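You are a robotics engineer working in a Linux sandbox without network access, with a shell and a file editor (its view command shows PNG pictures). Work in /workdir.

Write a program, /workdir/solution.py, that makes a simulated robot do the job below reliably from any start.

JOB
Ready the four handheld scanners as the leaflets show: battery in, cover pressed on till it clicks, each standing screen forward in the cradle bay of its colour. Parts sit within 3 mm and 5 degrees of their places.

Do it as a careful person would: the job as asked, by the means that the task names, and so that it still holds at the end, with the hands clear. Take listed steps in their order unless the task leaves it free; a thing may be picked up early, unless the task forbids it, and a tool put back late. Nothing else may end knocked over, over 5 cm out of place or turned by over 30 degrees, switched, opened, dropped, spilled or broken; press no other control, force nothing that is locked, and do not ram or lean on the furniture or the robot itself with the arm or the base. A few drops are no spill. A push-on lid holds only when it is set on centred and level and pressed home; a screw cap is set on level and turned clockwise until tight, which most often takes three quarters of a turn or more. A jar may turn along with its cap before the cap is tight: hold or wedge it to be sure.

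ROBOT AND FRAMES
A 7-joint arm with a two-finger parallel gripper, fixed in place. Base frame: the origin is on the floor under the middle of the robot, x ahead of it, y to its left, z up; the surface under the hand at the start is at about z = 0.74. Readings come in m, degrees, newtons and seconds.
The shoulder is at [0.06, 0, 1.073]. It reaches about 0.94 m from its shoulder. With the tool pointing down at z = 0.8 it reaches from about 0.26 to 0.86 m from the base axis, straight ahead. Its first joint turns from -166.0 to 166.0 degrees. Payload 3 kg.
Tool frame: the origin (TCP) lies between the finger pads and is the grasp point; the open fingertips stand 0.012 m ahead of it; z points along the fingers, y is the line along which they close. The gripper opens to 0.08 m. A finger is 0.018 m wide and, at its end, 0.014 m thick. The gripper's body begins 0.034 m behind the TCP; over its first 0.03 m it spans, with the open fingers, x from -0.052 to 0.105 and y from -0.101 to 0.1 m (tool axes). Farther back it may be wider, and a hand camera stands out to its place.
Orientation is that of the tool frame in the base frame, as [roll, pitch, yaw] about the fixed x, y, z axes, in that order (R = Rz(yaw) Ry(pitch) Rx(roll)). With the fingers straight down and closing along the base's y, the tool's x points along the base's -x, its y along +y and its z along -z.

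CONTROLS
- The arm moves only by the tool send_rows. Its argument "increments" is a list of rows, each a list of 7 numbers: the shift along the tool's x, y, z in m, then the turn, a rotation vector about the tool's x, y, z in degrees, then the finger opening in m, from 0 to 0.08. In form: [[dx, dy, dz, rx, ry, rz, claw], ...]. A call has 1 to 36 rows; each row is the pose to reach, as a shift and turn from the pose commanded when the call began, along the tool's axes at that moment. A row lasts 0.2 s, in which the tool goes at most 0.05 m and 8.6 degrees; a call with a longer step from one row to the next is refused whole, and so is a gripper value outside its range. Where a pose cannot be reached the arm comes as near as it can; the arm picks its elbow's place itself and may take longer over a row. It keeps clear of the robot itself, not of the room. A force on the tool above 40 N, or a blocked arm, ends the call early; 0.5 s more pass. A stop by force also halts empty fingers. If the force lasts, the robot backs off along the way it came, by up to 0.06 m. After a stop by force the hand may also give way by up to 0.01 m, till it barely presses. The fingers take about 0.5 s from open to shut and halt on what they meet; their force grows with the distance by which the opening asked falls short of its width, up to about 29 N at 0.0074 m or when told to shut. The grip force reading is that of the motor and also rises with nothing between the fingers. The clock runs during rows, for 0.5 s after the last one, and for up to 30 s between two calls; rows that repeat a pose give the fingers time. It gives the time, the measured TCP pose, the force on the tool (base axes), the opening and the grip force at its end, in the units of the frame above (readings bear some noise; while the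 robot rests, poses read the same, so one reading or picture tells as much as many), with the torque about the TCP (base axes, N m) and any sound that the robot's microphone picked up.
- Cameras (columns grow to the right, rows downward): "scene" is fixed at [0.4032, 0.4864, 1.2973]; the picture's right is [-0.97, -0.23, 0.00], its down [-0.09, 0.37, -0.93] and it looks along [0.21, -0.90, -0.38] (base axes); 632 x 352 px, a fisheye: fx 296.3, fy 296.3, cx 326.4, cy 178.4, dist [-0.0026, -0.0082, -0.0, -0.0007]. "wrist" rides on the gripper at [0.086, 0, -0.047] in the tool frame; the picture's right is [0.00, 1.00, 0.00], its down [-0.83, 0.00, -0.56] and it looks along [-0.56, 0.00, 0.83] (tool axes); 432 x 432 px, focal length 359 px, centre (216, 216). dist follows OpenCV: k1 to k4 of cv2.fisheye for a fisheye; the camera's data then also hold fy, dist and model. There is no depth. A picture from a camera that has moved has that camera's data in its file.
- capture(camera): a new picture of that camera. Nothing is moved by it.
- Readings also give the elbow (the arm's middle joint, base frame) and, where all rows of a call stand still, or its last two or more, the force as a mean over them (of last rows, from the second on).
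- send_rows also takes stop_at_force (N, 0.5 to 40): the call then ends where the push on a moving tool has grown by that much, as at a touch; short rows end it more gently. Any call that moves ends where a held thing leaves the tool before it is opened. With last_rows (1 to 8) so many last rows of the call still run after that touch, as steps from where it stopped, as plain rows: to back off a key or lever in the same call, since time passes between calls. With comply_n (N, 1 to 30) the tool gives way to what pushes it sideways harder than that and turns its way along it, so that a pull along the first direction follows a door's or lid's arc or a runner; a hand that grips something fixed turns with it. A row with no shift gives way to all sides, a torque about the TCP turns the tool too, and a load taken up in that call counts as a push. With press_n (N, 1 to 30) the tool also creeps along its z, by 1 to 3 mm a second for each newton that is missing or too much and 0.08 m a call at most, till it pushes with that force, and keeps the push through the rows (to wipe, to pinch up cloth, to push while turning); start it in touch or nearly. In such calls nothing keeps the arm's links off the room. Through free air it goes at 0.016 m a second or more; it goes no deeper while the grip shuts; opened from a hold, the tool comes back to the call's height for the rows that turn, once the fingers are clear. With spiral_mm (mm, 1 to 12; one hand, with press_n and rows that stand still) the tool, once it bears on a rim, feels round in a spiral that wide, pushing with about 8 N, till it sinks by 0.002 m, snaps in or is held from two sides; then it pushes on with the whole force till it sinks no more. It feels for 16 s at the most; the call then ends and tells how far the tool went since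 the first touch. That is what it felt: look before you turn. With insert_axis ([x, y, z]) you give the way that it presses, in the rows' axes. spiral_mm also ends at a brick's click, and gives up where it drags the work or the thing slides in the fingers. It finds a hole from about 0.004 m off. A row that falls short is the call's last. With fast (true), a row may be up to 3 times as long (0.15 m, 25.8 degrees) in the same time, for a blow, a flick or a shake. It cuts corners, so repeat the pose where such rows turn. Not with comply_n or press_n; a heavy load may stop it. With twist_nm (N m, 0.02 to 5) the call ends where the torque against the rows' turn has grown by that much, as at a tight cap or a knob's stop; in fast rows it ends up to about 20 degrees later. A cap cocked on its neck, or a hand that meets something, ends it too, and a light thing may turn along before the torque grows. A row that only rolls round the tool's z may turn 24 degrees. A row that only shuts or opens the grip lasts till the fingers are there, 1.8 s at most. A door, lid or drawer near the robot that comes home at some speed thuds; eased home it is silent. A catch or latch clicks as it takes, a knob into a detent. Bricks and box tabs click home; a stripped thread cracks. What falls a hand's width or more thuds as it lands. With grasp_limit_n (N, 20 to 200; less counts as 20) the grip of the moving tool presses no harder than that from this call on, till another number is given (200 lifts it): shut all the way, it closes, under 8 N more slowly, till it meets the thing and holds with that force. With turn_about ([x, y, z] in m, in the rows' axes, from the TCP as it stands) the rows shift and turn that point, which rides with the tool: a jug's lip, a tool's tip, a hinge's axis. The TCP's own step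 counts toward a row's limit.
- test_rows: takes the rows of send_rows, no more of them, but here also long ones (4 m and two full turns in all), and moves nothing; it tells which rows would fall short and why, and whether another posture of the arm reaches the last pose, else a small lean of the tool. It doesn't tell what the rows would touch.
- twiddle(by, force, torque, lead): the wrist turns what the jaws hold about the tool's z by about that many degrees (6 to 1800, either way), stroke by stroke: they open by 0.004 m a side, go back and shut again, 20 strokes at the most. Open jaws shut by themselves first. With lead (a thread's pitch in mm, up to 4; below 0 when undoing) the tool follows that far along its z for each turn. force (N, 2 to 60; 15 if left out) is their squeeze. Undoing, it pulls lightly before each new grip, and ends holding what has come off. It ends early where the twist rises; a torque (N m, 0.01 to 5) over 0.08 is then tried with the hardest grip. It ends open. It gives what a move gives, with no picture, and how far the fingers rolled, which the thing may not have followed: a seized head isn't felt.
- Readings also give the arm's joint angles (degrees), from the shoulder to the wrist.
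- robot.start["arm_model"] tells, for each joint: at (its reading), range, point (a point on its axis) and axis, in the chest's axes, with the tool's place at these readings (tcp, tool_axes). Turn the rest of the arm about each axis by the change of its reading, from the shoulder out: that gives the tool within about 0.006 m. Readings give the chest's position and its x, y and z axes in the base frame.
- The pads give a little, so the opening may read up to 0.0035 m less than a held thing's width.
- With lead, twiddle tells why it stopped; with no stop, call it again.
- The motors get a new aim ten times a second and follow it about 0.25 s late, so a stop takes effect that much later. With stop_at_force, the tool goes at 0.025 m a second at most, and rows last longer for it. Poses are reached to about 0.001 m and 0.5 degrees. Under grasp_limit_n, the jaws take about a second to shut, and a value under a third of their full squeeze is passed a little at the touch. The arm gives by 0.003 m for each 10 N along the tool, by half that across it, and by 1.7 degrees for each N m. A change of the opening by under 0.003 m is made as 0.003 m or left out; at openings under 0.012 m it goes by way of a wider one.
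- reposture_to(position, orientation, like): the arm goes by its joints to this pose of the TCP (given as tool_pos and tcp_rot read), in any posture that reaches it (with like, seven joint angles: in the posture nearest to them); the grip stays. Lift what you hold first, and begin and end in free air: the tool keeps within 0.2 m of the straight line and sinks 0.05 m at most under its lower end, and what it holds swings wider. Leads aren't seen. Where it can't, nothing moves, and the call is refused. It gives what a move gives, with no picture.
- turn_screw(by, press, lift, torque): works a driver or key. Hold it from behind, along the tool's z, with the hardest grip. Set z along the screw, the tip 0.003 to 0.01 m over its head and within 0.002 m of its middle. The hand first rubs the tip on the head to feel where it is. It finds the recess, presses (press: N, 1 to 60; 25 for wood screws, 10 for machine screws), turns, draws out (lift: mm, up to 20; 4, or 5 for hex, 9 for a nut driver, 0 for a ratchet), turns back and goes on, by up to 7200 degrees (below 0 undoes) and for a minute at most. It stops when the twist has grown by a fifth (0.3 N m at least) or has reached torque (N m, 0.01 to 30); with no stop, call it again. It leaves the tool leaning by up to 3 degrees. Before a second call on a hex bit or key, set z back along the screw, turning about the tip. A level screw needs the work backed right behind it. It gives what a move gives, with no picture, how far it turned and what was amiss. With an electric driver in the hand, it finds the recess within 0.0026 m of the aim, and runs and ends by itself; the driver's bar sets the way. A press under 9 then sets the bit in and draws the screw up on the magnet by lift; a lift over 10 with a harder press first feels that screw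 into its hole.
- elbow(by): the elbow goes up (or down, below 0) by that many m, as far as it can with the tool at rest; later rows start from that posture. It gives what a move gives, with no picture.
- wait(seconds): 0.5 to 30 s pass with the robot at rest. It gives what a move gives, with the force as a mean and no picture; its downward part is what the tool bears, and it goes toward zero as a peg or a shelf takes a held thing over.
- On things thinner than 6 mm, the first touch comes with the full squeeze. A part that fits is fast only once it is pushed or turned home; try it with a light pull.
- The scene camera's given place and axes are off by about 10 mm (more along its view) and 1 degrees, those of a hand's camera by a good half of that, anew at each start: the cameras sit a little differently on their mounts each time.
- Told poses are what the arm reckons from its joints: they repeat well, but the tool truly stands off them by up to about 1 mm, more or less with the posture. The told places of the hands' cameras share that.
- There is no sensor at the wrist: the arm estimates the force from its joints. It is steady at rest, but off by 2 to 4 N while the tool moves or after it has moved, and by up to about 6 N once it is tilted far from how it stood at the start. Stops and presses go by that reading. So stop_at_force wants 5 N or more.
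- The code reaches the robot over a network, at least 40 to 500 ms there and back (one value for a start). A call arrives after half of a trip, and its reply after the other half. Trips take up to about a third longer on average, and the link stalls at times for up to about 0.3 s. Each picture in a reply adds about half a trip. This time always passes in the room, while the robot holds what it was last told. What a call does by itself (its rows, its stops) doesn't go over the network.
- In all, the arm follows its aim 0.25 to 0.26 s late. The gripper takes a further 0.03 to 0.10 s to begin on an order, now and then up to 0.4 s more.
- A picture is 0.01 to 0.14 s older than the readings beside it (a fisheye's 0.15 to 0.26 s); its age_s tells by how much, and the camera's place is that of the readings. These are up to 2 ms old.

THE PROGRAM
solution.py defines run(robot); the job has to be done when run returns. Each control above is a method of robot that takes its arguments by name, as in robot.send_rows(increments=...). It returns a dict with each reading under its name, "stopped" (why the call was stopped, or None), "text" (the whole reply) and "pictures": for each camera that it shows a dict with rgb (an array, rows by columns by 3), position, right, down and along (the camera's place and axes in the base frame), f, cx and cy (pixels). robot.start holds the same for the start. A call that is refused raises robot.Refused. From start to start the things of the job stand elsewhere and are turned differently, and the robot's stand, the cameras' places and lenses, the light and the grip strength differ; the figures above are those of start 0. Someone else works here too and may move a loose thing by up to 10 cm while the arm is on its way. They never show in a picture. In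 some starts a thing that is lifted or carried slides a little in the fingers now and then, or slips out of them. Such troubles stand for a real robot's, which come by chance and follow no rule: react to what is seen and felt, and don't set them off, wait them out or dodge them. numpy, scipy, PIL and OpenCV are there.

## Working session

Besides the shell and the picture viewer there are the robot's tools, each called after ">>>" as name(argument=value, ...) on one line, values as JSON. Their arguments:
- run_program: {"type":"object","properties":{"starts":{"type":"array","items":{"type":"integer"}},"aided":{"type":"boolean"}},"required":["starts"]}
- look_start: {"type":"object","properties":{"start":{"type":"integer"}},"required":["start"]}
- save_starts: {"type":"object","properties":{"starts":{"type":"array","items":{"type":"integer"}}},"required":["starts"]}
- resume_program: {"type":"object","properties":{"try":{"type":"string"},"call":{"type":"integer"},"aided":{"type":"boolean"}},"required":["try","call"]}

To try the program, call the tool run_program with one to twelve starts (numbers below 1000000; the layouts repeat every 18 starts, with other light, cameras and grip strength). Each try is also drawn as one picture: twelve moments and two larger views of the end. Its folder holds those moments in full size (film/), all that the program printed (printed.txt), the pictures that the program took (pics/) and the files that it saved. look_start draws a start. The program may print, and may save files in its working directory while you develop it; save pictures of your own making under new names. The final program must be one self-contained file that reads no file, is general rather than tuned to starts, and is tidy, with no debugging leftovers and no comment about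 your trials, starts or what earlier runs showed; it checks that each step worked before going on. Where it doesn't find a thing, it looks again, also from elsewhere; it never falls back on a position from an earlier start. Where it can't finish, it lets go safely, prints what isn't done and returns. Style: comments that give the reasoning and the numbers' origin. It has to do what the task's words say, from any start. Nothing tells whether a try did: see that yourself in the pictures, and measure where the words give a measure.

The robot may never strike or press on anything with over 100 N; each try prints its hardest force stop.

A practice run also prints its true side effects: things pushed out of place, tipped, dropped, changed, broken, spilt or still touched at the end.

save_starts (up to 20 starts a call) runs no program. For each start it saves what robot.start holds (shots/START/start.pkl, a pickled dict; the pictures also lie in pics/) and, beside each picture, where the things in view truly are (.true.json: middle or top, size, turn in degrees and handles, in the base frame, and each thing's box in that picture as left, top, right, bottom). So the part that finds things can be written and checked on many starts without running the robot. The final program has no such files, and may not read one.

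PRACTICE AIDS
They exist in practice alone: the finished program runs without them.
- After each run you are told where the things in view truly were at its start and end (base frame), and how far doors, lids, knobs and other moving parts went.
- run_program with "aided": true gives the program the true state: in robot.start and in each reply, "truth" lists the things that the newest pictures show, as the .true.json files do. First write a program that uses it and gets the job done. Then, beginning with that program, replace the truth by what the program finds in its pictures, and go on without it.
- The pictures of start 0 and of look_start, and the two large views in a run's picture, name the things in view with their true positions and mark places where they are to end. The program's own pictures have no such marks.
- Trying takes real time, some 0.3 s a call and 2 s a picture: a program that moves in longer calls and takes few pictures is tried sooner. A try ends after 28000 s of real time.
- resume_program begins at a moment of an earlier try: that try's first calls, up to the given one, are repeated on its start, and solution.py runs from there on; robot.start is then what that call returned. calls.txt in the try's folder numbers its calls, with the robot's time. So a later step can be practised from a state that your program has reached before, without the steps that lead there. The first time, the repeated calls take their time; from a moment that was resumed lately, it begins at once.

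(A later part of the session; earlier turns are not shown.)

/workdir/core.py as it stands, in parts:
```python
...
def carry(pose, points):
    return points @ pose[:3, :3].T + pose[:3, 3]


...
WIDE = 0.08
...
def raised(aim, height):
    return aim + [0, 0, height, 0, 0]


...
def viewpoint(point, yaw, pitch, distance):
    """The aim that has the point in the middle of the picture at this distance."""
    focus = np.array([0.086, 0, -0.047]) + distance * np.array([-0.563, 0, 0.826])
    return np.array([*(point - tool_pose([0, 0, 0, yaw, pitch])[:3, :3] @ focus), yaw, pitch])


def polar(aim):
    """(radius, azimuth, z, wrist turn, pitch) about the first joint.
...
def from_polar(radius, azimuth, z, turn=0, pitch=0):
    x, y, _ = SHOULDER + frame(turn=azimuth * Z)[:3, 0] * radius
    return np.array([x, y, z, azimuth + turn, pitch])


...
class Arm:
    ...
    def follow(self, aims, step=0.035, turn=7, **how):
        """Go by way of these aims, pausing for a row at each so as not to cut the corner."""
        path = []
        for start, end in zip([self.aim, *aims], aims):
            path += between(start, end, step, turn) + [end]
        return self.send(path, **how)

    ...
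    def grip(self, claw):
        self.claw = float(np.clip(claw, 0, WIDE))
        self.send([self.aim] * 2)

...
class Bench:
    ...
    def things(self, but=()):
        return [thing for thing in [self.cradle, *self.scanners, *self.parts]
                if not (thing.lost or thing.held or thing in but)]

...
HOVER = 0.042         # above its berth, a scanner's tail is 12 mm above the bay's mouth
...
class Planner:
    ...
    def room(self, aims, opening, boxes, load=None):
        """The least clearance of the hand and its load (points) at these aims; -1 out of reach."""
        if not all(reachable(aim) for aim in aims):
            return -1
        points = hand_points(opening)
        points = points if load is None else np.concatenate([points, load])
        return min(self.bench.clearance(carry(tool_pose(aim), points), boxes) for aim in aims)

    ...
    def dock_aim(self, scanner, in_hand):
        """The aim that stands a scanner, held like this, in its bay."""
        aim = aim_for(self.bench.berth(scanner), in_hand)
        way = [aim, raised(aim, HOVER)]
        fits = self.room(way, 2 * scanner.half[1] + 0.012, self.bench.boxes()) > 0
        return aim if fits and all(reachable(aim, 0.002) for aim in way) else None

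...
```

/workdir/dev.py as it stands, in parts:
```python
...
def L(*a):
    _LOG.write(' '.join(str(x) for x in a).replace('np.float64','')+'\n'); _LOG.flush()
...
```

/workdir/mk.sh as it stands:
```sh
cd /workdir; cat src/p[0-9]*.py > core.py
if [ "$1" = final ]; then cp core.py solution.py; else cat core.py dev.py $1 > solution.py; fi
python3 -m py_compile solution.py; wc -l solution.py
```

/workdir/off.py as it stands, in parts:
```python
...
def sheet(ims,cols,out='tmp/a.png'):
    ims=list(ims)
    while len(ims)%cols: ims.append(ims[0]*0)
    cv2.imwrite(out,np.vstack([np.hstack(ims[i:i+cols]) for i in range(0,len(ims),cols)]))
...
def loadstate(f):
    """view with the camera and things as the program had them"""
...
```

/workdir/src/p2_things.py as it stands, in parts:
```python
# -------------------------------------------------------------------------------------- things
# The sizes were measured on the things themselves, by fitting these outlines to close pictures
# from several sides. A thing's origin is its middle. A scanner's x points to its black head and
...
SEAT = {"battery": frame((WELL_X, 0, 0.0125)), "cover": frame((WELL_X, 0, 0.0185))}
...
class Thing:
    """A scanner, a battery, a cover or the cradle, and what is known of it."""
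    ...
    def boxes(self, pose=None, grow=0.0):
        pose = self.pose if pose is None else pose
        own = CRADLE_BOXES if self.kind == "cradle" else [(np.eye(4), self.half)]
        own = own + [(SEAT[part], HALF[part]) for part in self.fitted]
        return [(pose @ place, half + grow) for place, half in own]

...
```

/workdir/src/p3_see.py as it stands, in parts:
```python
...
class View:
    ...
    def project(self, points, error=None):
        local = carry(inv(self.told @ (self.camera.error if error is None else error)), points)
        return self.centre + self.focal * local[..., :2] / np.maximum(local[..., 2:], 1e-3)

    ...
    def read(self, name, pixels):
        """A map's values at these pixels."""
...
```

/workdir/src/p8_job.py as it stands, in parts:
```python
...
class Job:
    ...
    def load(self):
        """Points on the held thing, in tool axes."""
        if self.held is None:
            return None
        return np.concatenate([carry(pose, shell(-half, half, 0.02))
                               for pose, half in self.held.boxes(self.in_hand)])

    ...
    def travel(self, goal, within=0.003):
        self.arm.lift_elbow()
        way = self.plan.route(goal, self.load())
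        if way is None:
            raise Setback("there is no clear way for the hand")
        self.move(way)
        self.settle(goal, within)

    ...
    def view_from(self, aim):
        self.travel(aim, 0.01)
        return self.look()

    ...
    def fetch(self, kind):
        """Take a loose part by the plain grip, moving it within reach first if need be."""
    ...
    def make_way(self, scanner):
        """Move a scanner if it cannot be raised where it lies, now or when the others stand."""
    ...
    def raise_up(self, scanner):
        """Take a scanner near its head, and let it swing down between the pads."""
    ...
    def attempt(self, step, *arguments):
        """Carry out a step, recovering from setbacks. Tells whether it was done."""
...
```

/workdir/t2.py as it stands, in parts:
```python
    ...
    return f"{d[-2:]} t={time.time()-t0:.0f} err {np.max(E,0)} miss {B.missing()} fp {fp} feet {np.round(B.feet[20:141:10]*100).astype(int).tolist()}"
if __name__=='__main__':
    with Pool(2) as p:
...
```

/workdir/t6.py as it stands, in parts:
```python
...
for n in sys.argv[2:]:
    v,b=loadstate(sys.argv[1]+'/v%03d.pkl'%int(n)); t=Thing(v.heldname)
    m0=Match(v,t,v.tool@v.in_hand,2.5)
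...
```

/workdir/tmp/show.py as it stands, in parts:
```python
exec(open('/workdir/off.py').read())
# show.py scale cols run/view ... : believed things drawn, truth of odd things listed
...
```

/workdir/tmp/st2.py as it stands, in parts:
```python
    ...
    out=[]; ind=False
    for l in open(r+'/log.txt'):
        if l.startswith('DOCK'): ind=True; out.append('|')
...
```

View /workdir/tmp/a.png

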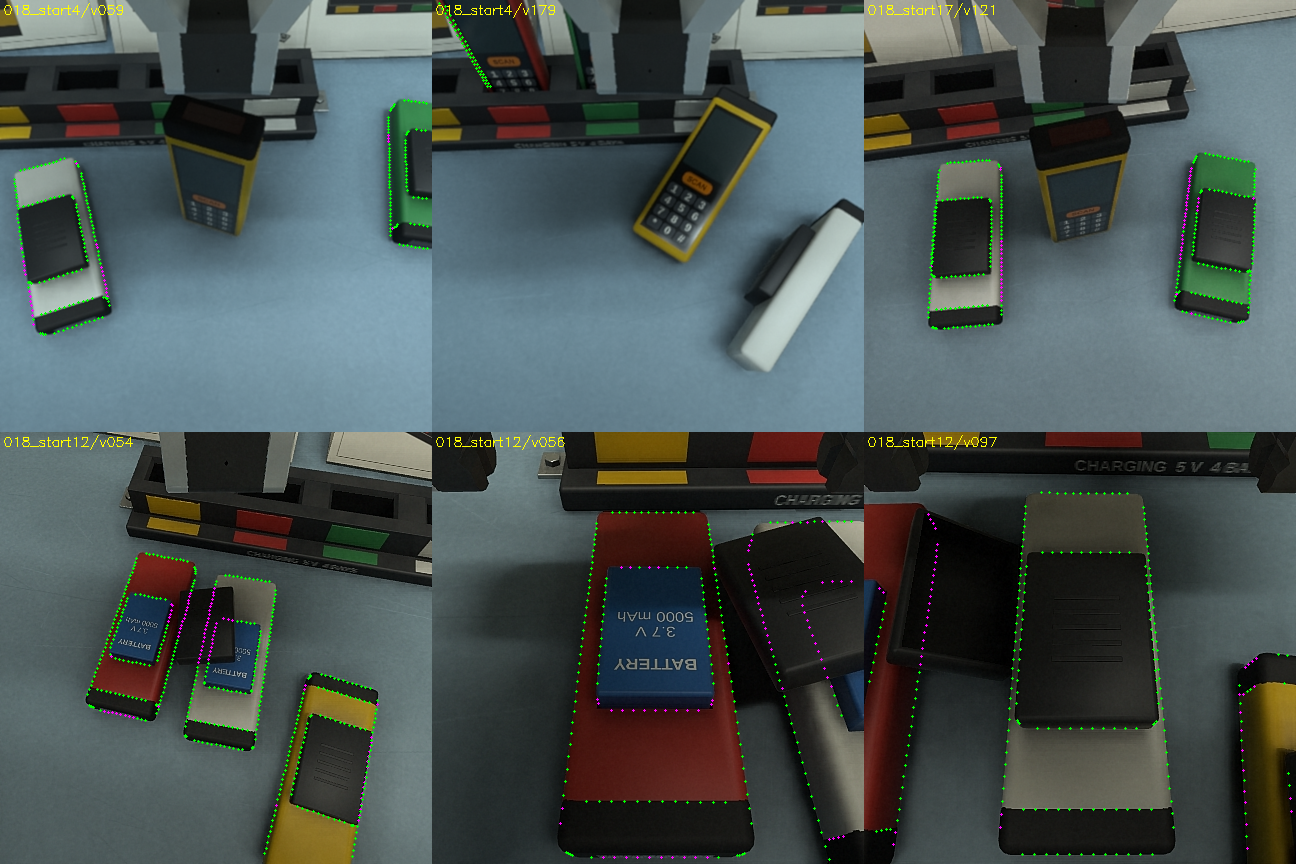

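```bash
cd /workdir; python3 - <<'E'
import pickle
d=pickle.load(open('runs/018_start4/v179.pkl','rb'))
for t in d['truth']:
    if t['tilt']>5: print(t)
E
cat > col.py <<'E'
# ===== data collection (development only) =====
import random as _rnd
def _views(s,point,dist,tag):
    s.arm.claw=WIDE; n=[]
    s.arm.follow([raised(s.arm.aim,max(0,s.camera.table+0.2-s.arm.aim[2]))],step=0.02)
    az=polar(np.r_[point,0,0])[1]
    for turn,pitch in ((0,-25),(-75,-5),(75,-5),(170,-10)):
        for p2 in (pitch,pitch+12,pitch-15):
            aim=viewpoint(point,az+turn,p2,dist)
            if s.plan.room([aim],WIDE,s.bench.boxes())>0.01:
                s.view_from(aim); n.append(_T['n']); break
    L('CASE',tag,*n,'at',*np.round(point,4))
def _drop(s,goal):
    th=s.held; s.travel(goal,0.02); s.arm.grip(s.grip.width+0.006); s.arm.grip(0)
    s.held=None; th.held=False; th.lost=True; s.bench.parts=[p for p in s.bench.parts if not p.lost]
    _views(s,np.r_[s.arm.aim[:2],s.camera.table+0.02],0.36 if th.kind=='scanner' else 0.3,th.name.replace(' ','_'))
def work(s):
    b=s.bench; _rnd.seed(int(s.arm.robot.start['pictures']['wrist']['rgb'].astype(int).sum()))
    s.attempt(s.seek); sc=list(b.scanners); _rnd.shuffle(sc); A,B,C,D=sc
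    s.attempt(s.fit,A,'battery'); s.attempt(s.fit,B,'battery'); s.attempt(s.fit,A,'cover')
    for kind,near,x in (('cover',B,0.03),('battery',C,0.05),('battery',D,0.05),('cover',C,-0.06),('cover',D,-0.06)):
        try:
            s.fetch(kind)
            p=carry(near.pose,np.array([x+_rnd.uniform(-.025,.025),_rnd.choice((-1,1))*_rnd.uniform(0.012,0.045),0]))
            aim=np.r_[p[:2],s.arm.aim[2]+0.005,polar(np.r_[p,0,0])[1]+_rnd.uniform(-70,110),0]
            _drop(s,aim)
        except Setback as e:
            L('skip',e)
            if s.held: s.attempt(s.set_down)
    for S in (A,B):
        try:
            s.make_way(S); s.raise_up(S)
            aim=s.plan.dock_aim(S,s.in_hand); aim=raised(aim,HOVER); f=_rnd.uniform(0.1,0.85)
            here=s.arm.aim; goal=from_polar(*(polar(here)*(1-f)+polar(aim)*f)); goal[2]=aim[2]
            _drop(s,goal)
        except Setback as e:
            L('skip',e)
            if s.held: s.attempt(s.set_down)
Job.work=work
E
sh mk.sh col.py
```

```text
{'name': 'yellow handheld scanner', 'centre': [0.601, 0.423, 0.774], 'size': [0.056, 0.15, 0.024], 'yaw': 99.0, 'tilt': 162, 'foot_top_z': [0.739, 0.809]}
{'name': 'blue battery', 'centre': [0.565, 0.626, 0.834], 'size': [0.038, 0.058, 0.017], 'yaw': 135.0, 'tilt': 91, 'foot_top_z': [0.805, 0.864]}
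{'name': 'red handheld scanner', 'centre': [0.556, 0.617, 0.831], 'size': [0.056, 0.15, 0.024], 'yaw': 135.0, 'tilt': 90, 'foot_top_z': [0.756, 0.906]}
{'name': 'blue battery', 'centre': [0.609, 0.424, 0.763], 'size': [0.038, 0.058, 0.017], 'yaw': 99.0, 'tilt': 162, 'foot_top_z': [0.745, 0.78]}
{'name': 'green handheld scanner', 'centre': [0.618, 0.555, 0.831], 'size': [0.056, 0.15, 0.024], 'yaw': 135.0, 'tilt': 90, 'foot_top_z': [0.756, 0.906]}
{'name': 'blue battery', 'centre': [0.628, 0.564, 0.834], 'size': [0.038, 0.058, 0.017], 'yaw': 135.0, 'tilt': 91, 'foot_top_z': [0.805, 0.864]}
{'name': 'white handheld scanner', 'centre': [0.577, 0.308, 0.768], 'size': [0.056, 0.15, 0.024], 'yaw': 95.0, 'tilt': 90, 'foot_top_z': [0.74, 0.796]}
{'name': 'blue battery', 'centre': [0.58, 0.321, 0.767], 'size': [0.038, 0.058, 0.017], 'yaw': -87.0, 'tilt': 91, 'foot_top_z': [0.748, 0.787]}
{'name': 'black battery cover', 'centre': [0.569, 0.63, 0.835], 'size': [0.046, 0.066, 0.013], 'yaw': -45.0, 'tilt': 90, 'foot_top_z': [0.802, 0.868]}
{'name': 'black battery cover', 'centre': [0.631, 0.568, 0.835], 'size': [0.046, 0.066, 0.013], 'yaw': 135.0, 'tilt': 90, 'foot_top_z': [0.802, 0.868]}
{'name': 'black battery cover', 'centre': [0.611, 0.425, 0.758], 'size': [0.046, 0.066, 0.013], 'yaw': -81.0, 'tilt': 162, 'foot_top_z': [0.741, 0.775]}
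{'name': 'black battery cover', 'centre': [0.58, 0.327, 0.768], 'size': [0.046, 0.066, 0.013], 'yaw': 5.0, 'tilt': 90, 'foot_top_z': [0.745, 0.791]}
1867 solution.py
```

>>> run_program(starts=[0,1,2,3,6,8,9,10,12,13,15,16], aided=true)

```text
start 0: the program ran to its end; ended at 462 s after 252 calls; force stops 0; side effects: hh white is still touched; picture: runs/019_start0/film.png
truly, at the start (base frame, m): yellow handheld scanner middle [0.513, 0.062, 0.752], turned -88.0 degrees; blue battery middle [0.507, 0.487, 0.748], turned -6.0 degrees; red handheld scanner middle [0.691, 0.319, 0.752], turned 150.0 degrees; blue battery middle [0.664, 0.45, 0.748], turned 92.0 degrees; green handheld scanner middle [0.628, -0.019, 0.752], turned 87.0 degrees; blue battery middle [0.47, 0.343, 0.748], turned 150.0 degrees; white handheld scanner middle [0.586, 0.15, 0.752], turned 84.0 degrees; blue battery middle [0.574, 0.396, 0.748], turned 175.0 degrees; black battery cover middle [0.429, -0.211, 0.746], turned 28.0 degrees; black battery cover middle [0.609, -0.221, 0.746], turned -104.0 degrees; black battery cover middle [0.557, -0.125, 0.746], turned -132.0 degrees; black battery cover middle [0.767, -0.279, 0.746], turned -38.0 degrees
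truly, at the end (base frame, m): red handheld scanner middle [0.545, 0.235, 0.752], turned 161.0 degrees; green handheld scanner middle [0.628, -0.019, 0.752], turned 87.0 degrees; white handheld scanner middle [0.647, 0.153, 0.768], turned 45.0 degrees; blue battery middle [0.544, 0.231, 0.764], turned 161.0 degrees; black battery cover middle [0.656, 0.17, 0.768], turned 142.0 degrees; black battery cover middle [0.689, 0.232, 0.746], turned 136.0 degrees; black battery cover middle [0.458, 0.108, 0.762], turned 29.0 degrees; leaflet middle [0.938, 0.335, 0.873], turned -83.0 degrees
Not done: the yellow scanner (no battery, no cover, not in its bay).
Not done: the red scanner (no cover, not in its bay).
Not done: the green scanner (no battery, no cover, not in its bay).
Not done: the white scanner (not in its bay).

start 1: the program ran to its end; ended at 651 s after 292 calls; force stops 0; side effects: none; picture: runs/019_start1/film.png
truly, at the start (base frame, m): yellow handheld scanner middle [0.593, -0.097, 0.752], turned 91.0 degrees; blue battery middle [0.479, 0.349, 0.748], turned -165.0 degrees; red handheld scanner middle [0.65, 0.147, 0.752], turned -98.0 degrees; blue battery middle [0.473, 0.1, 0.748], turned 12.0 degrees; green handheld scanner middle [0.567, -0.213, 0.752], turned 103.0 degrees; blue battery middle [0.795, 0.23, 0.748], turned -29.0 degrees; white handheld scanner middle [0.53, -0.009, 0.752], turned -81.0 degrees; blue battery middle [0.626, 0.383, 0.748], turned -124.0 degrees; black battery cover middle [0.592, -0.48, 0.746], turned 96.0 degrees; black battery cover middle [0.533, -0.371, 0.746], turned -6.0 degrees; black battery cover middle [0.731, -0.318, 0.746], turned -152.0 degrees; black battery cover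 middle [0.715, -0.501, 0.746], turned -47.0 degrees
truly, at the end (base frame, m): yellow handheld scanner middle [0.609, 0.073, 0.752], turned -136.0 degrees; blue battery middle [0.636, -0.094, 0.748], turned 104.0 degrees; red handheld scanner middle [0.615, 0.224, 0.765], turned -150.0 degrees; green handheld scanner middle [0.567, -0.213, 0.752], turned 103.0 degrees; blue battery middle [0.54, -0.203, 0.772], turned -55.0 degrees; white handheld scanner middle [0.525, -0.009, 0.752], turned -80.0 degrees; blue battery middle [0.617, -0.043, 0.748], turned -85.0 degrees; black battery cover middle [0.592, -0.481, 0.746], turned 96.0 degrees; black battery cover middle [0.478, 0.091, 0.746], turned -7.0 degrees; black battery cover middle [0.609, -0.253, 0.758], turned -78.0 degrees; leaflet middle [0.966, 0.207, 0.873], turned -91.0 degrees; leaflet middle [0.968, -0.253, 0.873], turned -90.0 degrees
Not done: the yellow scanner (no cover, not in its bay).
Not done: the red scanner (not in its bay).
Not done: the green scanner (no battery, no cover, not in its bay).
Not done: the white scanner (no battery, no cover, not in its bay).

start 2: the program ran to its end; ended at 484 s after 247 calls; force stops 0; side effects: none; picture: runs/019_start2/film.png
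truly, at the start (base frame, m): yellow handheld scanner middle [0.327, 0.386, 0.752], turned -168.0 degrees; blue battery middle [0.126, 0.795, 0.748], turned 146.0 degrees; red handheld scanner middle [0.237, 0.565, 0.752], turned 146.0 degrees; blue battery middle [0.059, 0.701, 0.748], turned -145.0 degrees; green handheld scanner middle [0.455, 0.229, 0.752], turned 93.0 degrees; blue battery middle [0.193, 0.686, 0.748], turned -146.0 degrees; white handheld scanner middle [0.36, 0.658, 0.752], turned 54.0 degrees; blue battery middle [0.214, 0.765, 0.748], turned 69.0 degrees; black battery cover middle [0.657, 0.374, 0.746], turned 133.0 degrees; black battery cover middle [0.745, 0.207, 0.746], turned 129.0 degrees; black battery cover middle [0.567, 0.471, 0.746], turned 26.0 degrees; black battery cover middle [0.732, 0.33, 0.746], turned 74.0 degrees
truly, at the end (base frame, m): yellow handheld scanner middle [0.378, 0.495, 0.815], turned 171.0 degrees; blue battery middle [0.382, 0.771, 0.75], turned -124.0 degrees; red handheld scanner middle [0.375, 0.622, 0.839], turned 139.0 degrees; blue battery middle [0.314, 0.437, 0.748], turned -176.0 degrees; green handheld scanner middle [0.455, 0.229, 0.752], turned 93.0 degrees; white handheld scanner middle [0.36, 0.658, 0.752], turned 54.0 degrees; blue battery middle [0.394, 0.21, 0.772], turned 17.0 degrees; black battery cover middle [0.387, 0.636, 0.843], turned 139.0 degrees; black battery cover middle [0.815, 0.162, 0.746], turned 128.0 degrees; black battery cover middle [0.347, 0.56, 0.746], turned -137.0 degrees; black battery cover middle [0.495, 0.219, 0.77], turned -13.0 degrees; leaflet middle [0.456, 0.918, 0.873], turned -36.0 degrees; leaflet middle [0.802, 0.605, 0.873], turned -45.0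 degrees
Not done: the yellow scanner (no cover, not in its bay).
Not done: the red scanner (not in its bay).
Not done: the green scanner (no battery, no cover, not in its bay).
Not done: the white scanner (no battery, no cover, not in its bay).

start 3: the program ran to its end; ended at 573 s after 272 calls; force stops 0; side effects: none; picture: runs/019_start3/film.png
truly, at the start (base frame, m): yellow handheld scanner middle [0.468, -0.126, 0.752], turned -167.0 degrees; blue battery middle [0.728, 0.393, 0.748], turned -173.0 degrees; red handheld scanner middle [0.449, 0.383, 0.752], turned 112.0 degrees; blue battery middle [0.715, 0.524, 0.748], turned 150.0 degrees; green handheld scanner middle [0.636, 0.008, 0.752], turned 90.0 degrees; blue battery middle [0.513, 0.521, 0.748], turned 179.0 degrees; white handheld scanner middle [0.608, 0.127, 0.752], turned -2.0 degrees; blue battery middle [0.566, 0.336, 0.748], turned 1.0 degrees; black battery cover middle [0.679, -0.091, 0.746], turned 153.0 degrees; black battery cover middle [0.686, -0.288, 0.746], turned 13.0 degrees; black battery cover middle [0.503, 0.046, 0.746], turned 136.0 degrees; black battery cover middle [0.775, -0.167, 0.746], turned -91.0 degrees
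truly, at the end (base frame, m): yellow handheld scanner middle [0.468, -0.126, 0.752], turned -167.0 degrees; blue battery middle [0.41, 0.367, 0.772], turned 116.0 degrees; red handheld scanner middle [0.449, 0.383, 0.752], turned 112.0 degrees; blue battery middle [0.386, -0.229, 0.748], turned -121.0 degrees; green handheld scanner middle [0.624, 0.081, 0.752], turned 87.0 degrees; blue battery middle [0.686, 0.008, 0.748], turned 90.0 degrees; white handheld scanner middle [0.6, 0.155, 0.815], turned 21.0 degrees; black battery cover middle [0.625, -0.066, 0.746], turned 155.0 degrees; black battery cover middle [0.54, 0.396, 0.76], turned -76.0 degrees; black battery cover middle [0.607, 0.138, 0.819], turned -159.0 degrees; black battery cover middle [0.525, -0.052, 0.746], turned 25.0 degrees; leaflet middle [0.948, -0.139, 0.873], turned -89.0 degrees; leaflet middle [0.933, 0.41, 0.873], turned -82.0 degrees
Not done: the yellow scanner (no battery, no cover, not in its bay).
Not done: the red scanner (no battery, no cover, not in its bay).
Not done: the green scanner (no cover, not in its bay).
Not done: the white scanner (not in its bay).

start 6: the program ran to its end; ended at 470 s after 255 calls; force stops 0; side effects: none; picture: runs/019_start6/film.png
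truly, at the start (base frame, m): yellow handheld scanner middle [0.624, 0.066, 0.752], turned 91.0 degrees; blue battery middle [0.498, 0.069, 0.748], turned 159.0 degrees; red handheld scanner middle [0.464, 0.287, 0.752], turned 95.0 degrees; blue battery middle [0.475, 0.199, 0.748], turned 71.0 degrees; green handheld scanner middle [0.611, -0.026, 0.752], turned 76.0 degrees; blue battery middle [0.572, 0.376, 0.748], turned -42.0 degrees; white handheld scanner middle [0.633, 0.167, 0.752], turned 91.0 degrees; blue battery middle [0.532, 0.473, 0.748], turned -174.0 degrees; black battery cover middle [0.512, -0.188, 0.746], turned -56.0 degrees; black battery cover middle [0.606, -0.15, 0.746], turned 3.0 degrees; black battery cover middle [0.693, -0.349, 0.746], turned 166.0 degrees; black battery cover middle [0.693, -0.153, 0.746], turned 155.0 degrees
truly, at the end (base frame, m): yellow handheld scanner middle [0.588, -0.132, 0.764], turned 77.0 degrees; red handheld scanner middle [0.58, 0.262, 0.815], turned 93.0 degrees; blue battery middle [0.519, 0.301, 0.748], turned 83.0 degrees; green handheld scanner middle [0.611, -0.026, 0.752], turned 75.0 degrees; blue battery middle [0.546, 0.113, 0.748], turned -87.0 degrees; white handheld scanner middle [0.633, 0.167, 0.752], turned 91.0 degrees; blue battery middle [0.542, -0.094, 0.748], turned -109.0 degrees; black battery cover middle [0.587, -0.133, 0.783], turned -103.0 degrees; black battery cover middle [0.405, 0.378, 0.746], turned -165.0 degrees; black battery cover middle [0.695, 0.008, 0.755], turned -128.0 degrees; black battery cover middle [0.682, 0.187, 0.77], turned 134.0 degrees; leaflet middle [0.911, 0.412, 0.873], turned -74.0 degrees
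Not done: the yellow scanner (not in its bay).
Not done: the red scanner (no cover, not in its bay).
Not done: the green scanner (no battery, no cover, not in its bay).
Not done: the white scanner (no battery, no cover, not in its bay).

start 8: the program ran to its end; ended at 388 s after 212 calls; force stops 0; side effects: hh cover3 is still touched; picture: runs/019_start8/film.png
truly, at the start (base frame, m): yellow handheld scanner middle [0.534, 0.12, 0.752], turned 121.0 degrees; blue battery middle [0.572, 0.323, 0.748], turned 152.0 degrees; red handheld scanner middle [0.62, 0.232, 0.752], turned 90.0 degrees; blue battery middle [0.43, 0.246, 0.748], turned -127.0 degrees; green handheld scanner middle [0.626, -0.023, 0.752], turned 82.0 degrees; blue battery middle [0.504, 0.476, 0.748], turned -88.0 degrees; white handheld scanner middle [0.707, 0.327, 0.752], turned 98.0 degrees; blue battery middle [0.598, 0.419, 0.748], turned -161.0 degrees; black battery cover middle [0.518, -0.142, 0.746], turned 11.0 degrees; black battery cover middle [0.528, -0.238, 0.746], turned -18.0 degrees; black battery cover middle [0.639, -0.114, 0.746], turned -81.0 degrees; black battery cover middle [0.696, -0.215, 0.746], turned 9.0 degrees
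truly, at the end (base frame, m): yellow handheld scanner middle [0.534, 0.12, 0.752], turned 121.0 degrees; blue battery middle [0.616, 0.232, 0.764], turned 90.0 degrees; red handheld scanner middle [0.62, 0.232, 0.752], turned 90.0 degrees; green handheld scanner middle [0.626, -0.023, 0.752], turned 82.0 degrees; blue battery middle [0.527, 0.559, 0.748], turned -85.0 degrees; white handheld scanner middle [0.865, 0.132, 0.779], turned 71.0 degrees; blue battery middle [0.47, 0.105, 0.772], turned 79.0 degrees; black battery cover middle [0.862, 0.131, 0.76], turned 72.0 degrees; black battery cover middle [0.615, 0.248, 0.779], turned -164.0 degrees; black battery cover middle [0.662, 0.044, 0.746], turned 79.0 degrees; black battery cover middle [0.585, 0.18, 0.77], turned -101.0 degrees; leaflet middle [0.935, 0.387, 0.873], turned -82.0 degrees
Not done: the yellow scanner (no battery, no cover, not in its bay).
Not done: the red scanner (no cover, not in its bay).
Not done: the green scanner (no battery, no cover, not in its bay).
Not done: the white scanner (not in its bay).

start 9: the program ran to its end; ended at 528 s after 276 calls; force stops 0; side effects: none; picture: runs/019_start9/film.png
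truly, at the start (base frame, m): yellow handheld scanner middle [0.616, 0.34, 0.752], turned 151.0 degrees; blue battery middle [0.41, 0.346, 0.748], turned 27.0 degrees; red handheld scanner middle [0.535, 0.206, 0.752], turned -85.0 degrees; blue battery middle [0.689, 0.192, 0.748], turned -147.0 degrees; green handheld scanner middle [0.499, -0.084, 0.752], turned -152.0 degrees; blue battery middle [0.743, 0.522, 0.748], turned 7.0 degrees; white handheld scanner middle [0.634, 0.047, 0.752], turned 95.0 degrees; blue battery middle [0.772, 0.311, 0.748], turned 143.0 degrees; black battery cover middle [0.615, -0.331, 0.746], turned 160.0 degrees; black battery cover middle [0.511, -0.332, 0.746], turned -171.0 degrees; black battery cover middle [0.704, -0.213, 0.746], turned -36.0 degrees; black battery cover middle [0.721, -0.378, 0.746], turned -143.0 degrees
truly, at the end (base frame, m): yellow handheld scanner middle [0.661, 0.305, 0.815], turned 135.0 degrees; red handheld scanner middle [0.535, 0.206, 0.752], turned -85.0 degrees; blue battery middle [0.696, 0.086, 0.748], turned 35.0 degrees; green handheld scanner middle [0.499, -0.084, 0.752], turned -152.0 degrees; blue battery middle [0.58, 0.223, 0.772], turned -48.0 degrees; white handheld scanner middle [0.703, -0.072, 0.76], turned 0.0 degrees; blue battery middle [0.414, -0.174, 0.748], turned -166.0 degrees; black battery cover middle [0.552, 0.0, 0.746], turned 7.0 degrees; black battery cover middle [0.426, -0.038, 0.758], turned -99.0 degrees; black battery cover middle [0.481, 0.217, 0.77], turned -125.0 degrees; leaflet middle [0.952, -0.191, 0.873], turned -96.0 degrees; leaflet middle [0.962, 0.281, 0.873], turned -91.0 degrees
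Not done: the yellow scanner (not in its bay).
Not done: the red scanner (no battery, no cover, not in its bay).
Not done: the green scanner (no battery, no cover, not in its bay).
Not done: the white scanner (no cover, not in its bay).

start 10: the program ran to its end; ended at 476 s after 237 calls; force stops 0; side effects: none; picture: runs/019_start10/film.png
truly, at the start (base frame, m): yellow handheld scanner middle [0.633, 0.006, 0.752], turned 79.0 degrees; blue battery middle [0.681, 0.33, 0.748], turned 87.0 degrees; red handheld scanner middle [0.566, 0.238, 0.752], turned -24.0 degrees; blue battery middle [0.786, 0.394, 0.748], turned -33.0 degrees; green handheld scanner middle [0.685, -0.295, 0.752], turned 0.0 degrees; blue battery middle [0.448, 0.329, 0.748], turned -119.0 degrees; white handheld scanner middle [0.551, 0.106, 0.752], turned -88.0 degrees; blue battery middle [0.644, 0.486, 0.748], turned 85.0 degrees; black battery cover middle [0.479, -0.024, 0.746], turned -79.0 degrees; black battery cover middle [0.6, -0.344, 0.746], turned 145.0 degrees; black battery cover middle [0.788, -0.252, 0.746], turned -137.0 degrees; black battery cover middle [0.482, -0.11, 0.746], turned -11.0 degrees
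truly, at the end (base frame, m): yellow handheld scanner middle [0.655, 0.133, 0.768], turned 92.0 degrees; blue battery middle [0.693, -0.342, 0.748], turned 4.0 degrees; red handheld scanner middle [0.566, 0.238, 0.752], turned -24.0 degrees; blue battery middle [0.485, 0.334, 0.765], turned -53.0 degrees; green handheld scanner middle [0.709, -0.256, 0.815], turned 14.0 degrees; white handheld scanner middle [0.547, 0.106, 0.752], turned -87.0 degrees; blue battery middle [0.495, 0.347, 0.748], turned 113.0 degrees; black battery cover middle [0.655, 0.133, 0.787], turned -88.0 degrees; black battery cover middle [0.55, -0.422, 0.746], turned 133.0 degrees; black battery cover middle [0.502, 0.147, 0.763], turned -25.0 degrees; black battery cover middle [0.549, -0.254, 0.746], turned 19.0 degrees; leaflet middle [0.95, -0.236, 0.873], turned -88.0 degrees
Not done: the yellow scanner (not in its bay).
Not done: the red scanner (no battery, no cover, not in its bay).
Not done: the green scanner (no cover, not in its bay).
Not done: the white scanner (no battery, no cover, not in its bay).

start 12: the program ran to its end; ended at 544 s after 302 calls; force stops 0; side effects: none; picture: runs/019_start12/film.png
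truly, at the start (base frame, m): yellow handheld scanner middle [0.534, 0.012, 0.752], turned -97.0 degrees; blue battery middle [0.677, 0.298, 0.748], turned -150.0 degrees; red handheld scanner middle [0.625, 0.179, 0.752], turned 89.0 degrees; blue battery middle [0.562, 0.351, 0.748], turned 7.0 degrees; green handheld scanner middle [0.743, -0.188, 0.752], turned 72.0 degrees; blue battery middle [0.64, 0.44, 0.748], turned -160.0 degrees; white handheld scanner middle [0.616, 0.098, 0.752], turned 91.0 degrees; blue battery middle [0.79, 0.343, 0.748], turned 51.0 degrees; black battery cover middle [0.534, -0.343, 0.746], turned -25.0 degrees; black battery cover middle [0.574, -0.236, 0.746], turned -36.0 degrees; black battery cover middle [0.399, -0.028, 0.746], turned 69.0 degrees; black battery cover middle [0.676, -0.335, 0.746], turned -21.0 degrees
truly, at the end (base frame, m): yellow handheld scanner middle [0.679, 0.006, 0.765], turned -177.0 degrees; blue battery middle [0.62, -0.153, 0.748], turned 67.0 degrees; red handheld scanner middle [0.625, 0.178, 0.752], turned 89.0 degrees; green handheld scanner middle [0.621, -0.094, 0.752], turned 63.0 degrees; blue battery middle [0.553, 0.265, 0.748], turned -146.0 degrees; white handheld scanner middle [0.616, 0.098, 0.752], turned 91.0 degrees; blue battery middle [0.561, 0.143, 0.772], turned 143.0 degrees; black battery cover middle [0.714, 0.237, 0.755], turned 166.0 degrees; black battery cover middle [0.721, -0.231, 0.746], turned -47.0 degrees; black battery cover middle [0.679, -0.001, 0.782], turned 4.0 degrees; black battery cover middle [0.675, 0.131, 0.77], turned -1.0 degrees; leaflet middle [0.961, -0.176, 0.873], turned -92.0 degrees; leaflet middle [0.964, 0.284, 0.873], turned -91.0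 degrees
Not done: the yellow scanner (not in its bay).
Not done: the red scanner (no battery, no cover, not in its bay).
Not done: the green scanner (no cover, not in its bay).
Not done: the white scanner (no battery, no cover, not in its bay).

start 13: the program ran to its end; ended at 465 s after 263 calls; force stops 0; side effects: none; picture: runs/019_start13/film.png
truly, at the start (base frame, m): yellow handheld scanner middle [0.607, -0.044, 0.752], turned 101.0 degrees; blue battery middle [0.631, 0.214, 0.748], turned 86.0 degrees; red handheld scanner middle [0.604, 0.061, 0.752], turned 78.0 degrees; blue battery middle [0.777, 0.336, 0.748], turned -85.0 degrees; green handheld scanner middle [0.614, -0.157, 0.752], turned 105.0 degrees; blue battery middle [0.771, 0.242, 0.748], turned -34.0 degrees; white handheld scanner middle [0.42, 0.177, 0.752], turned -42.0 degrees; blue battery middle [0.581, 0.391, 0.748], turned 62.0 degrees; black battery cover middle [0.628, -0.313, 0.746], turned -102.0 degrees; black battery cover middle [0.478, -0.287, 0.746], turned 22.0 degrees; black battery cover middle [0.759, -0.264, 0.746], turned 106.0 degrees; black battery cover middle [0.785, -0.379, 0.746], turned -18.0 degrees
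truly, at the end (base frame, m): 
Not done: the yellow scanner (no battery, no cover, not in its bay).
Not done: the red scanner (not in its bay).
Not done: the green scanner (no cover, not in its bay).
Not done: the white scanner (no battery, no cover, not in its bay).

start 15: the program ran to its end; ended at 424 s after 243 calls; force stops 0; side effects: hh battery0 is still touched; picture: runs/019_start15/film.png
truly, at the start (base frame, m): yellow handheld scanner middle [0.602, 0.045, 0.752], turned 90.0 degrees; blue battery middle [0.65, 0.417, 0.748], turned -157.0 degrees; red handheld scanner middle [0.549, 0.277, 0.752], turned -126.0 degrees; blue battery middle [0.679, 0.201, 0.748], turned 180.0 degrees; green handheld scanner middle [0.597, -0.039, 0.752], turned 91.0 degrees; blue battery middle [0.407, 0.328, 0.748], turned -112.0 degrees; white handheld scanner middle [0.558, 0.122, 0.752], turned -87.0 degrees; blue battery middle [0.517, 0.53, 0.748], turned 19.0 degrees; black battery cover middle [0.668, -0.311, 0.746], turned -99.0 degrees; black battery cover middle [0.382, -0.159, 0.746], turned 178.0 degrees; black battery cover middle [0.46, -0.043, 0.746], turned 173.0 degrees; black battery cover middle [0.725, -0.216, 0.746], turned -111.0 degrees
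truly, at the end (base frame, m): yellow handheld scanner middle [0.602, 0.045, 0.752], turned 90.0 degrees; blue battery middle [0.539, 0.018, 0.78], turned 36.0 degrees; red handheld scanner middle [0.645, 0.235, 0.815], turned 172.0 degrees; blue battery middle [0.594, -0.038, 0.764], turned 91.0 degrees; green handheld scanner middle [0.598, -0.039, 0.752], turned 91.0 degrees; white handheld scanner middle [0.558, 0.122, 0.752], turned -87.0 degrees; blue battery middle [0.631, 0.196, 0.748], turned -76.0 degrees; black battery cover middle [0.524, 0.106, 0.77], turned -118.0 degrees; black battery cover middle [0.563, -0.012, 0.774], turned -76.0 degrees; black battery cover middle [0.644, 0.061, 0.77], turned 155.0 degrees; leaflet middle [0.951, -0.093, 0.873], turned -88.0 degrees
Not done: the yellow scanner (no battery, no cover, not in its bay).
Not done: the red scanner (not in its bay).
Not done: the green scanner (no cover, not in its bay).
Not done: the white scanner (no battery, no cover, not in its bay).

start 16: the program ran to its end; ended at 418 s after 233 calls; force stops 0; side effects: none; picture: runs/019_start16/film.png
truly, at the start (base frame, m): yellow handheld scanner middle [0.521, 0.365, 0.752], turned -51.0 degrees; blue battery middle [0.233, 0.622, 0.748], turned -7.0 degrees; red handheld scanner middle [0.38, 0.605, 0.752], turned 111.0 degrees; blue battery middle [0.305, 0.466, 0.748], turned 166.0 degrees; green handheld scanner middle [0.544, 0.222, 0.752], turned -48.0 degrees; blue battery middle [0.353, 0.728, 0.748], turned -103.0 degrees; white handheld scanner middle [0.436, 0.473, 0.752], turned 133.0 degrees; blue battery middle [0.276, 0.803, 0.748], turned 9.0 degrees; black battery cover middle [0.768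, 0.133, 0.746], turned -143.0 degrees; black battery cover middle [0.685, 0.262, 0.746], turned -51.0 degrees; black battery cover middle [0.728, 0.327, 0.746], turned 41.0 degrees; black battery cover middle [0.79, 0.24, 0.746], turned -89.0 degrees
truly, at the end (base frame, m): yellow handheld scanner middle [0.512, 0.352, 0.752], turned -47.0 degrees; blue battery middle [0.514, 0.354, 0.764], turned -47.0 degrees; red handheld scanner middle [0.38, 0.605, 0.752], turned 111.0 degrees; green handheld scanner middle [0.544, 0.222, 0.752], turned -48.0 degrees; blue battery middle [0.315, 0.493, 0.748], turned -72.0 degrees; white handheld scanner middle [0.585, 0.484, 0.788], turned 135.0 degrees; blue battery middle [0.674, 0.182, 0.748], turned -180.0 degrees; black battery cover middle [0.478, 0.45, 0.746], turned 103.0 degrees; black battery cover middle [0.451, 0.6, 0.763], turned 70.0 degrees; black battery cover middle [0.529, 0.135, 0.763], turned -63.0 degrees; leaflet middle [0.933, 0.494, 0.873], turned -50.0 degrees; leaflet middle [0.569, 0.813, 0.873], turned -39.0 degrees
Setback: the fingers did not get the cover.
Not done: the yellow scanner (no cover, not in its bay).
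Not done: the red scanner (no battery, no cover, not in its bay).
Not done: the green scanner (no battery, no cover, not in its bay).
Not done: the white scanner (not in its bay).
```

```bash
cd /workdir; for s in 0 8 15; do echo == $s; tail -n 9 runs/019_start$s/log.txt | sed -e 's/ t [0-9.]*//; s/q \[[^]]*\]//' | cut -c1-170; done
cat > tmp/cases.py <<'E'
exec(open('/workdir/off.py').read())
import re
def cases(pat='runs/019_*'):
    out=[]
    for r in sorted(glob.glob(pat)):
        for l in open(r+'/log.txt'):
            if l.startswith('CASE'):
                w=l.split(); i=w.index('at'); out.append((r,w[1],[int(x) for x in w[2:i]],np.array(w[i+1:],float)))
    return out
def load(case):
    r,tag,ns,point=case; vs=[loadstate(r+'/v%03d.pkl'%n) for n in ns]; b=vs[0][1]; views=[v for v,_ in vs]
    for v in views: v.camera=b.camera
    key={'battery':'blue battery','cover':'cover'}.get(tag,tag.split('_')[0]+' hand')
    ts={tuple(t['centre']):t for v in views for t in v.truth if key in t['name']}
    known=[x.pose[:3,3] for x in b.things()]+[(s.pose@SEAT[k])[:3,3] for s in b.scanners if not s.lost for k in s.fitted]
    ts=[t for t in ts.values() if '_' in tag or min(np.linalg.norm(k-t['centre']) for k in known)>0.008]
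    ts.sort(key=lambda t:np.linalg.norm(point[:2]-t['centre'][:2]))
    model=[s for s in b.scanners if s.colour==tag.split('_')[0]][0] if '_' in tag else Thing(tag)
    return views,b,model,ts
if __name__=='__main__' and len(sys.argv)==1:
    import collections; C=collections.defaultdict(list)
    for i,c in enumerate(cases()):
        views,b,m,ts=load(c); t=ts[0] if ts else None
        C[m.kind].append('%d:%s'%(i,'-' if not t else '%d/%d/%d'%(np.linalg.norm(c[3][:2]-t['centre'][:2])*1000,t['centre'][2]*1000-740,t['tilt'])))
    for k,v in C.items(): print(k,' '.join(v))
E
python3 tmp/cases.py
```

```text
== 0
   c249 send 2  [529.1, 186.3, 834.7] F [-1.2, 1.6, 0.6] o 0.0697 0.0  
   c250 send 18 {'stop_at_force': 7} [529.3, 186.4, 761.4] F [-1.2, 1.6, 0.8] o 0.0697 0.1  ["stopped in row 18: the force on the tool changed by as much as was asked; th
   c251 send 2  [529.5, 186.3, 763.7] F [-1.5, 1.6, 0.7] o 0.0697 0.0  
   c252 send 3 {'stop_at_force': 7} [530.1, 186.5, 761.4] F [-1.1, 2.0, 1.2] o 0.0697 0.1  ["stopped in row 3: the force on the tool changed by as much as was asked; the 
  -> lower [1.0, 0.3, 6.9] [-0.22, 0.0]
!! SETBACK the fingers met something beside the red scanner
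skip the fingers met something beside the red scanner
SET_DOWN cpu 18
END cpu 18
== 8
   c209 send 2  [567.7, 230.9, 834.5] F [-0.2, -0.2, 1.7] o 0.0598 0.0  
   c210 send 18 {'stop_at_force': 7} [567.1, 230.6, 788.9] F [-1.2, -1.1, 2.4] o 0.0598 0.0  ["stopped in row 12: the force on the tool changed by as much as was asked; t
   c211 send 2  [566.9, 230.8, 790.9] F [-0.7, -0.2, 1.1] o 0.0598 0.0  
   c212 send 9 {'stop_at_force': 7} [567.0, 230.7, 789.0] F [-1.2, 0.3, 1.5] o 0.0598 0.0  ["stopped in row 2: the force on the tool changed by as much as was asked; the 
  -> lower [-0.3, -0.1, 34.6] [0.13, -0.2]
!! SETBACK the fingers met something beside the red scanner
skip the fingers met something beside the red scanner
SET_DOWN cpu 16
END cpu 16
== 15
   c240 send 2  [547.1, -39.3, 834.2] F [1.3, 0.9, -0.3] o 0.06 0.0  
   c241 send 17 {'stop_at_force': 7} [547.3, -38.9, 807.8] F [2.1, -0.1, 1.6] o 0.06 0.0  ["stopped in row 7: the force on the tool changed by as much as was asked; the c
   c242 send 2  [547.1, -38.9, 810.0] F [-0.4, 0.0, -0.7] o 0.06 0.0  
   c243 send 13 {'stop_at_force': 7} [547.4, -38.8, 807.7] F [1.0, 2.1, 0.4] o 0.06 0.0  ["stopped in row 2: the force on the tool changed by as much as was asked; the co
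  -> lower [1.0, 0.6, 52.9] [0.03, 0.1]
!! SETBACK the fingers met something beside the green scanner
skip the fingers met something beside the green scanner
SET_DOWN cpu 15
END cpu 15
cover 0:21/24/37 3:54/6/0 4:7/23/25 8:65/6/180 9:18/18/34 12:112/6/180 14:14/23/25 17:9/25/29 20:38/15/156 21:0/30/0 25:30/18/33 26:0/30/0 29:8/35/14 32:1/30/0 33:1/30/0 35:74/6/180 38:9/23/26 39:41/23/90 43:6/30/0 44:51/6/180 47:56/6/0 50:10/20/22 51:29/6/0 54:60/6/180 57:1/30/0 58:29/18/146 60:0/39/0 62:53/6/180 63:1/30/0 65:47/18/33 68:1/18/22 69:0/30/0
battery 1:1/32/0 2:0/49/0 6:12/8/180 7:2/32/0 13:73/8/180 18:62/8/180 19:0/32/0 24:27/19/45 30:42/8/180 31:7/40/15 36:53/8/180 37:78/8/180 41:7/32/0 42:65/10/177 48:20/32/0 49:64/8/180 55:21/8/180 56:54/8/180 61:8/32/0 66:81/8/180 67:1/32/0
scanner 5:137/28/90 10:12/75/90 11:141/12/180 15:106/28/13 16:13/75/90 22:90/25/10 23:129/12/0 27:69/70/170 28:- 34:9/75/90 40:4/48/148 45:21/99/90 46:15/75/90 52:12/75/90 53:118/12/0 59:8/75/90 64:85/39/160 70:17/75/90 71:93/20/162
```

```bash
cd /workdir; cat > tmp/t4.py <<'E'
__name__='x'; exec(open('/workdir/tmp/cases.py').read())
cs=cases(); ims=[]
for i in (6,13,18,30,36,7,19,41,8,12,35,44,54,3,47,51):
    views,b,m,ts=load(cs[i]); v=views[0]; p=v.project(np.array([ts[0]['centre']]))[0]
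    im=cv2.getRectSubPix(v.rgb,(110,110),tuple(map(float,p)))[::-1,::-1,::-1].astype(np.uint8); im=cv2.resize(im,None,fx=2.4,fy=2.4,interpolation=cv2.INTER_CUBIC)
    cv2.putText(im,'%d tilt %d'%(i,ts[0]['tilt']),(3,14),0,.45,(0,255,255),1); ims.append(im)
sheet(ims,4)
E
python3 tmp/t4.py
```

```text
(no output)
```

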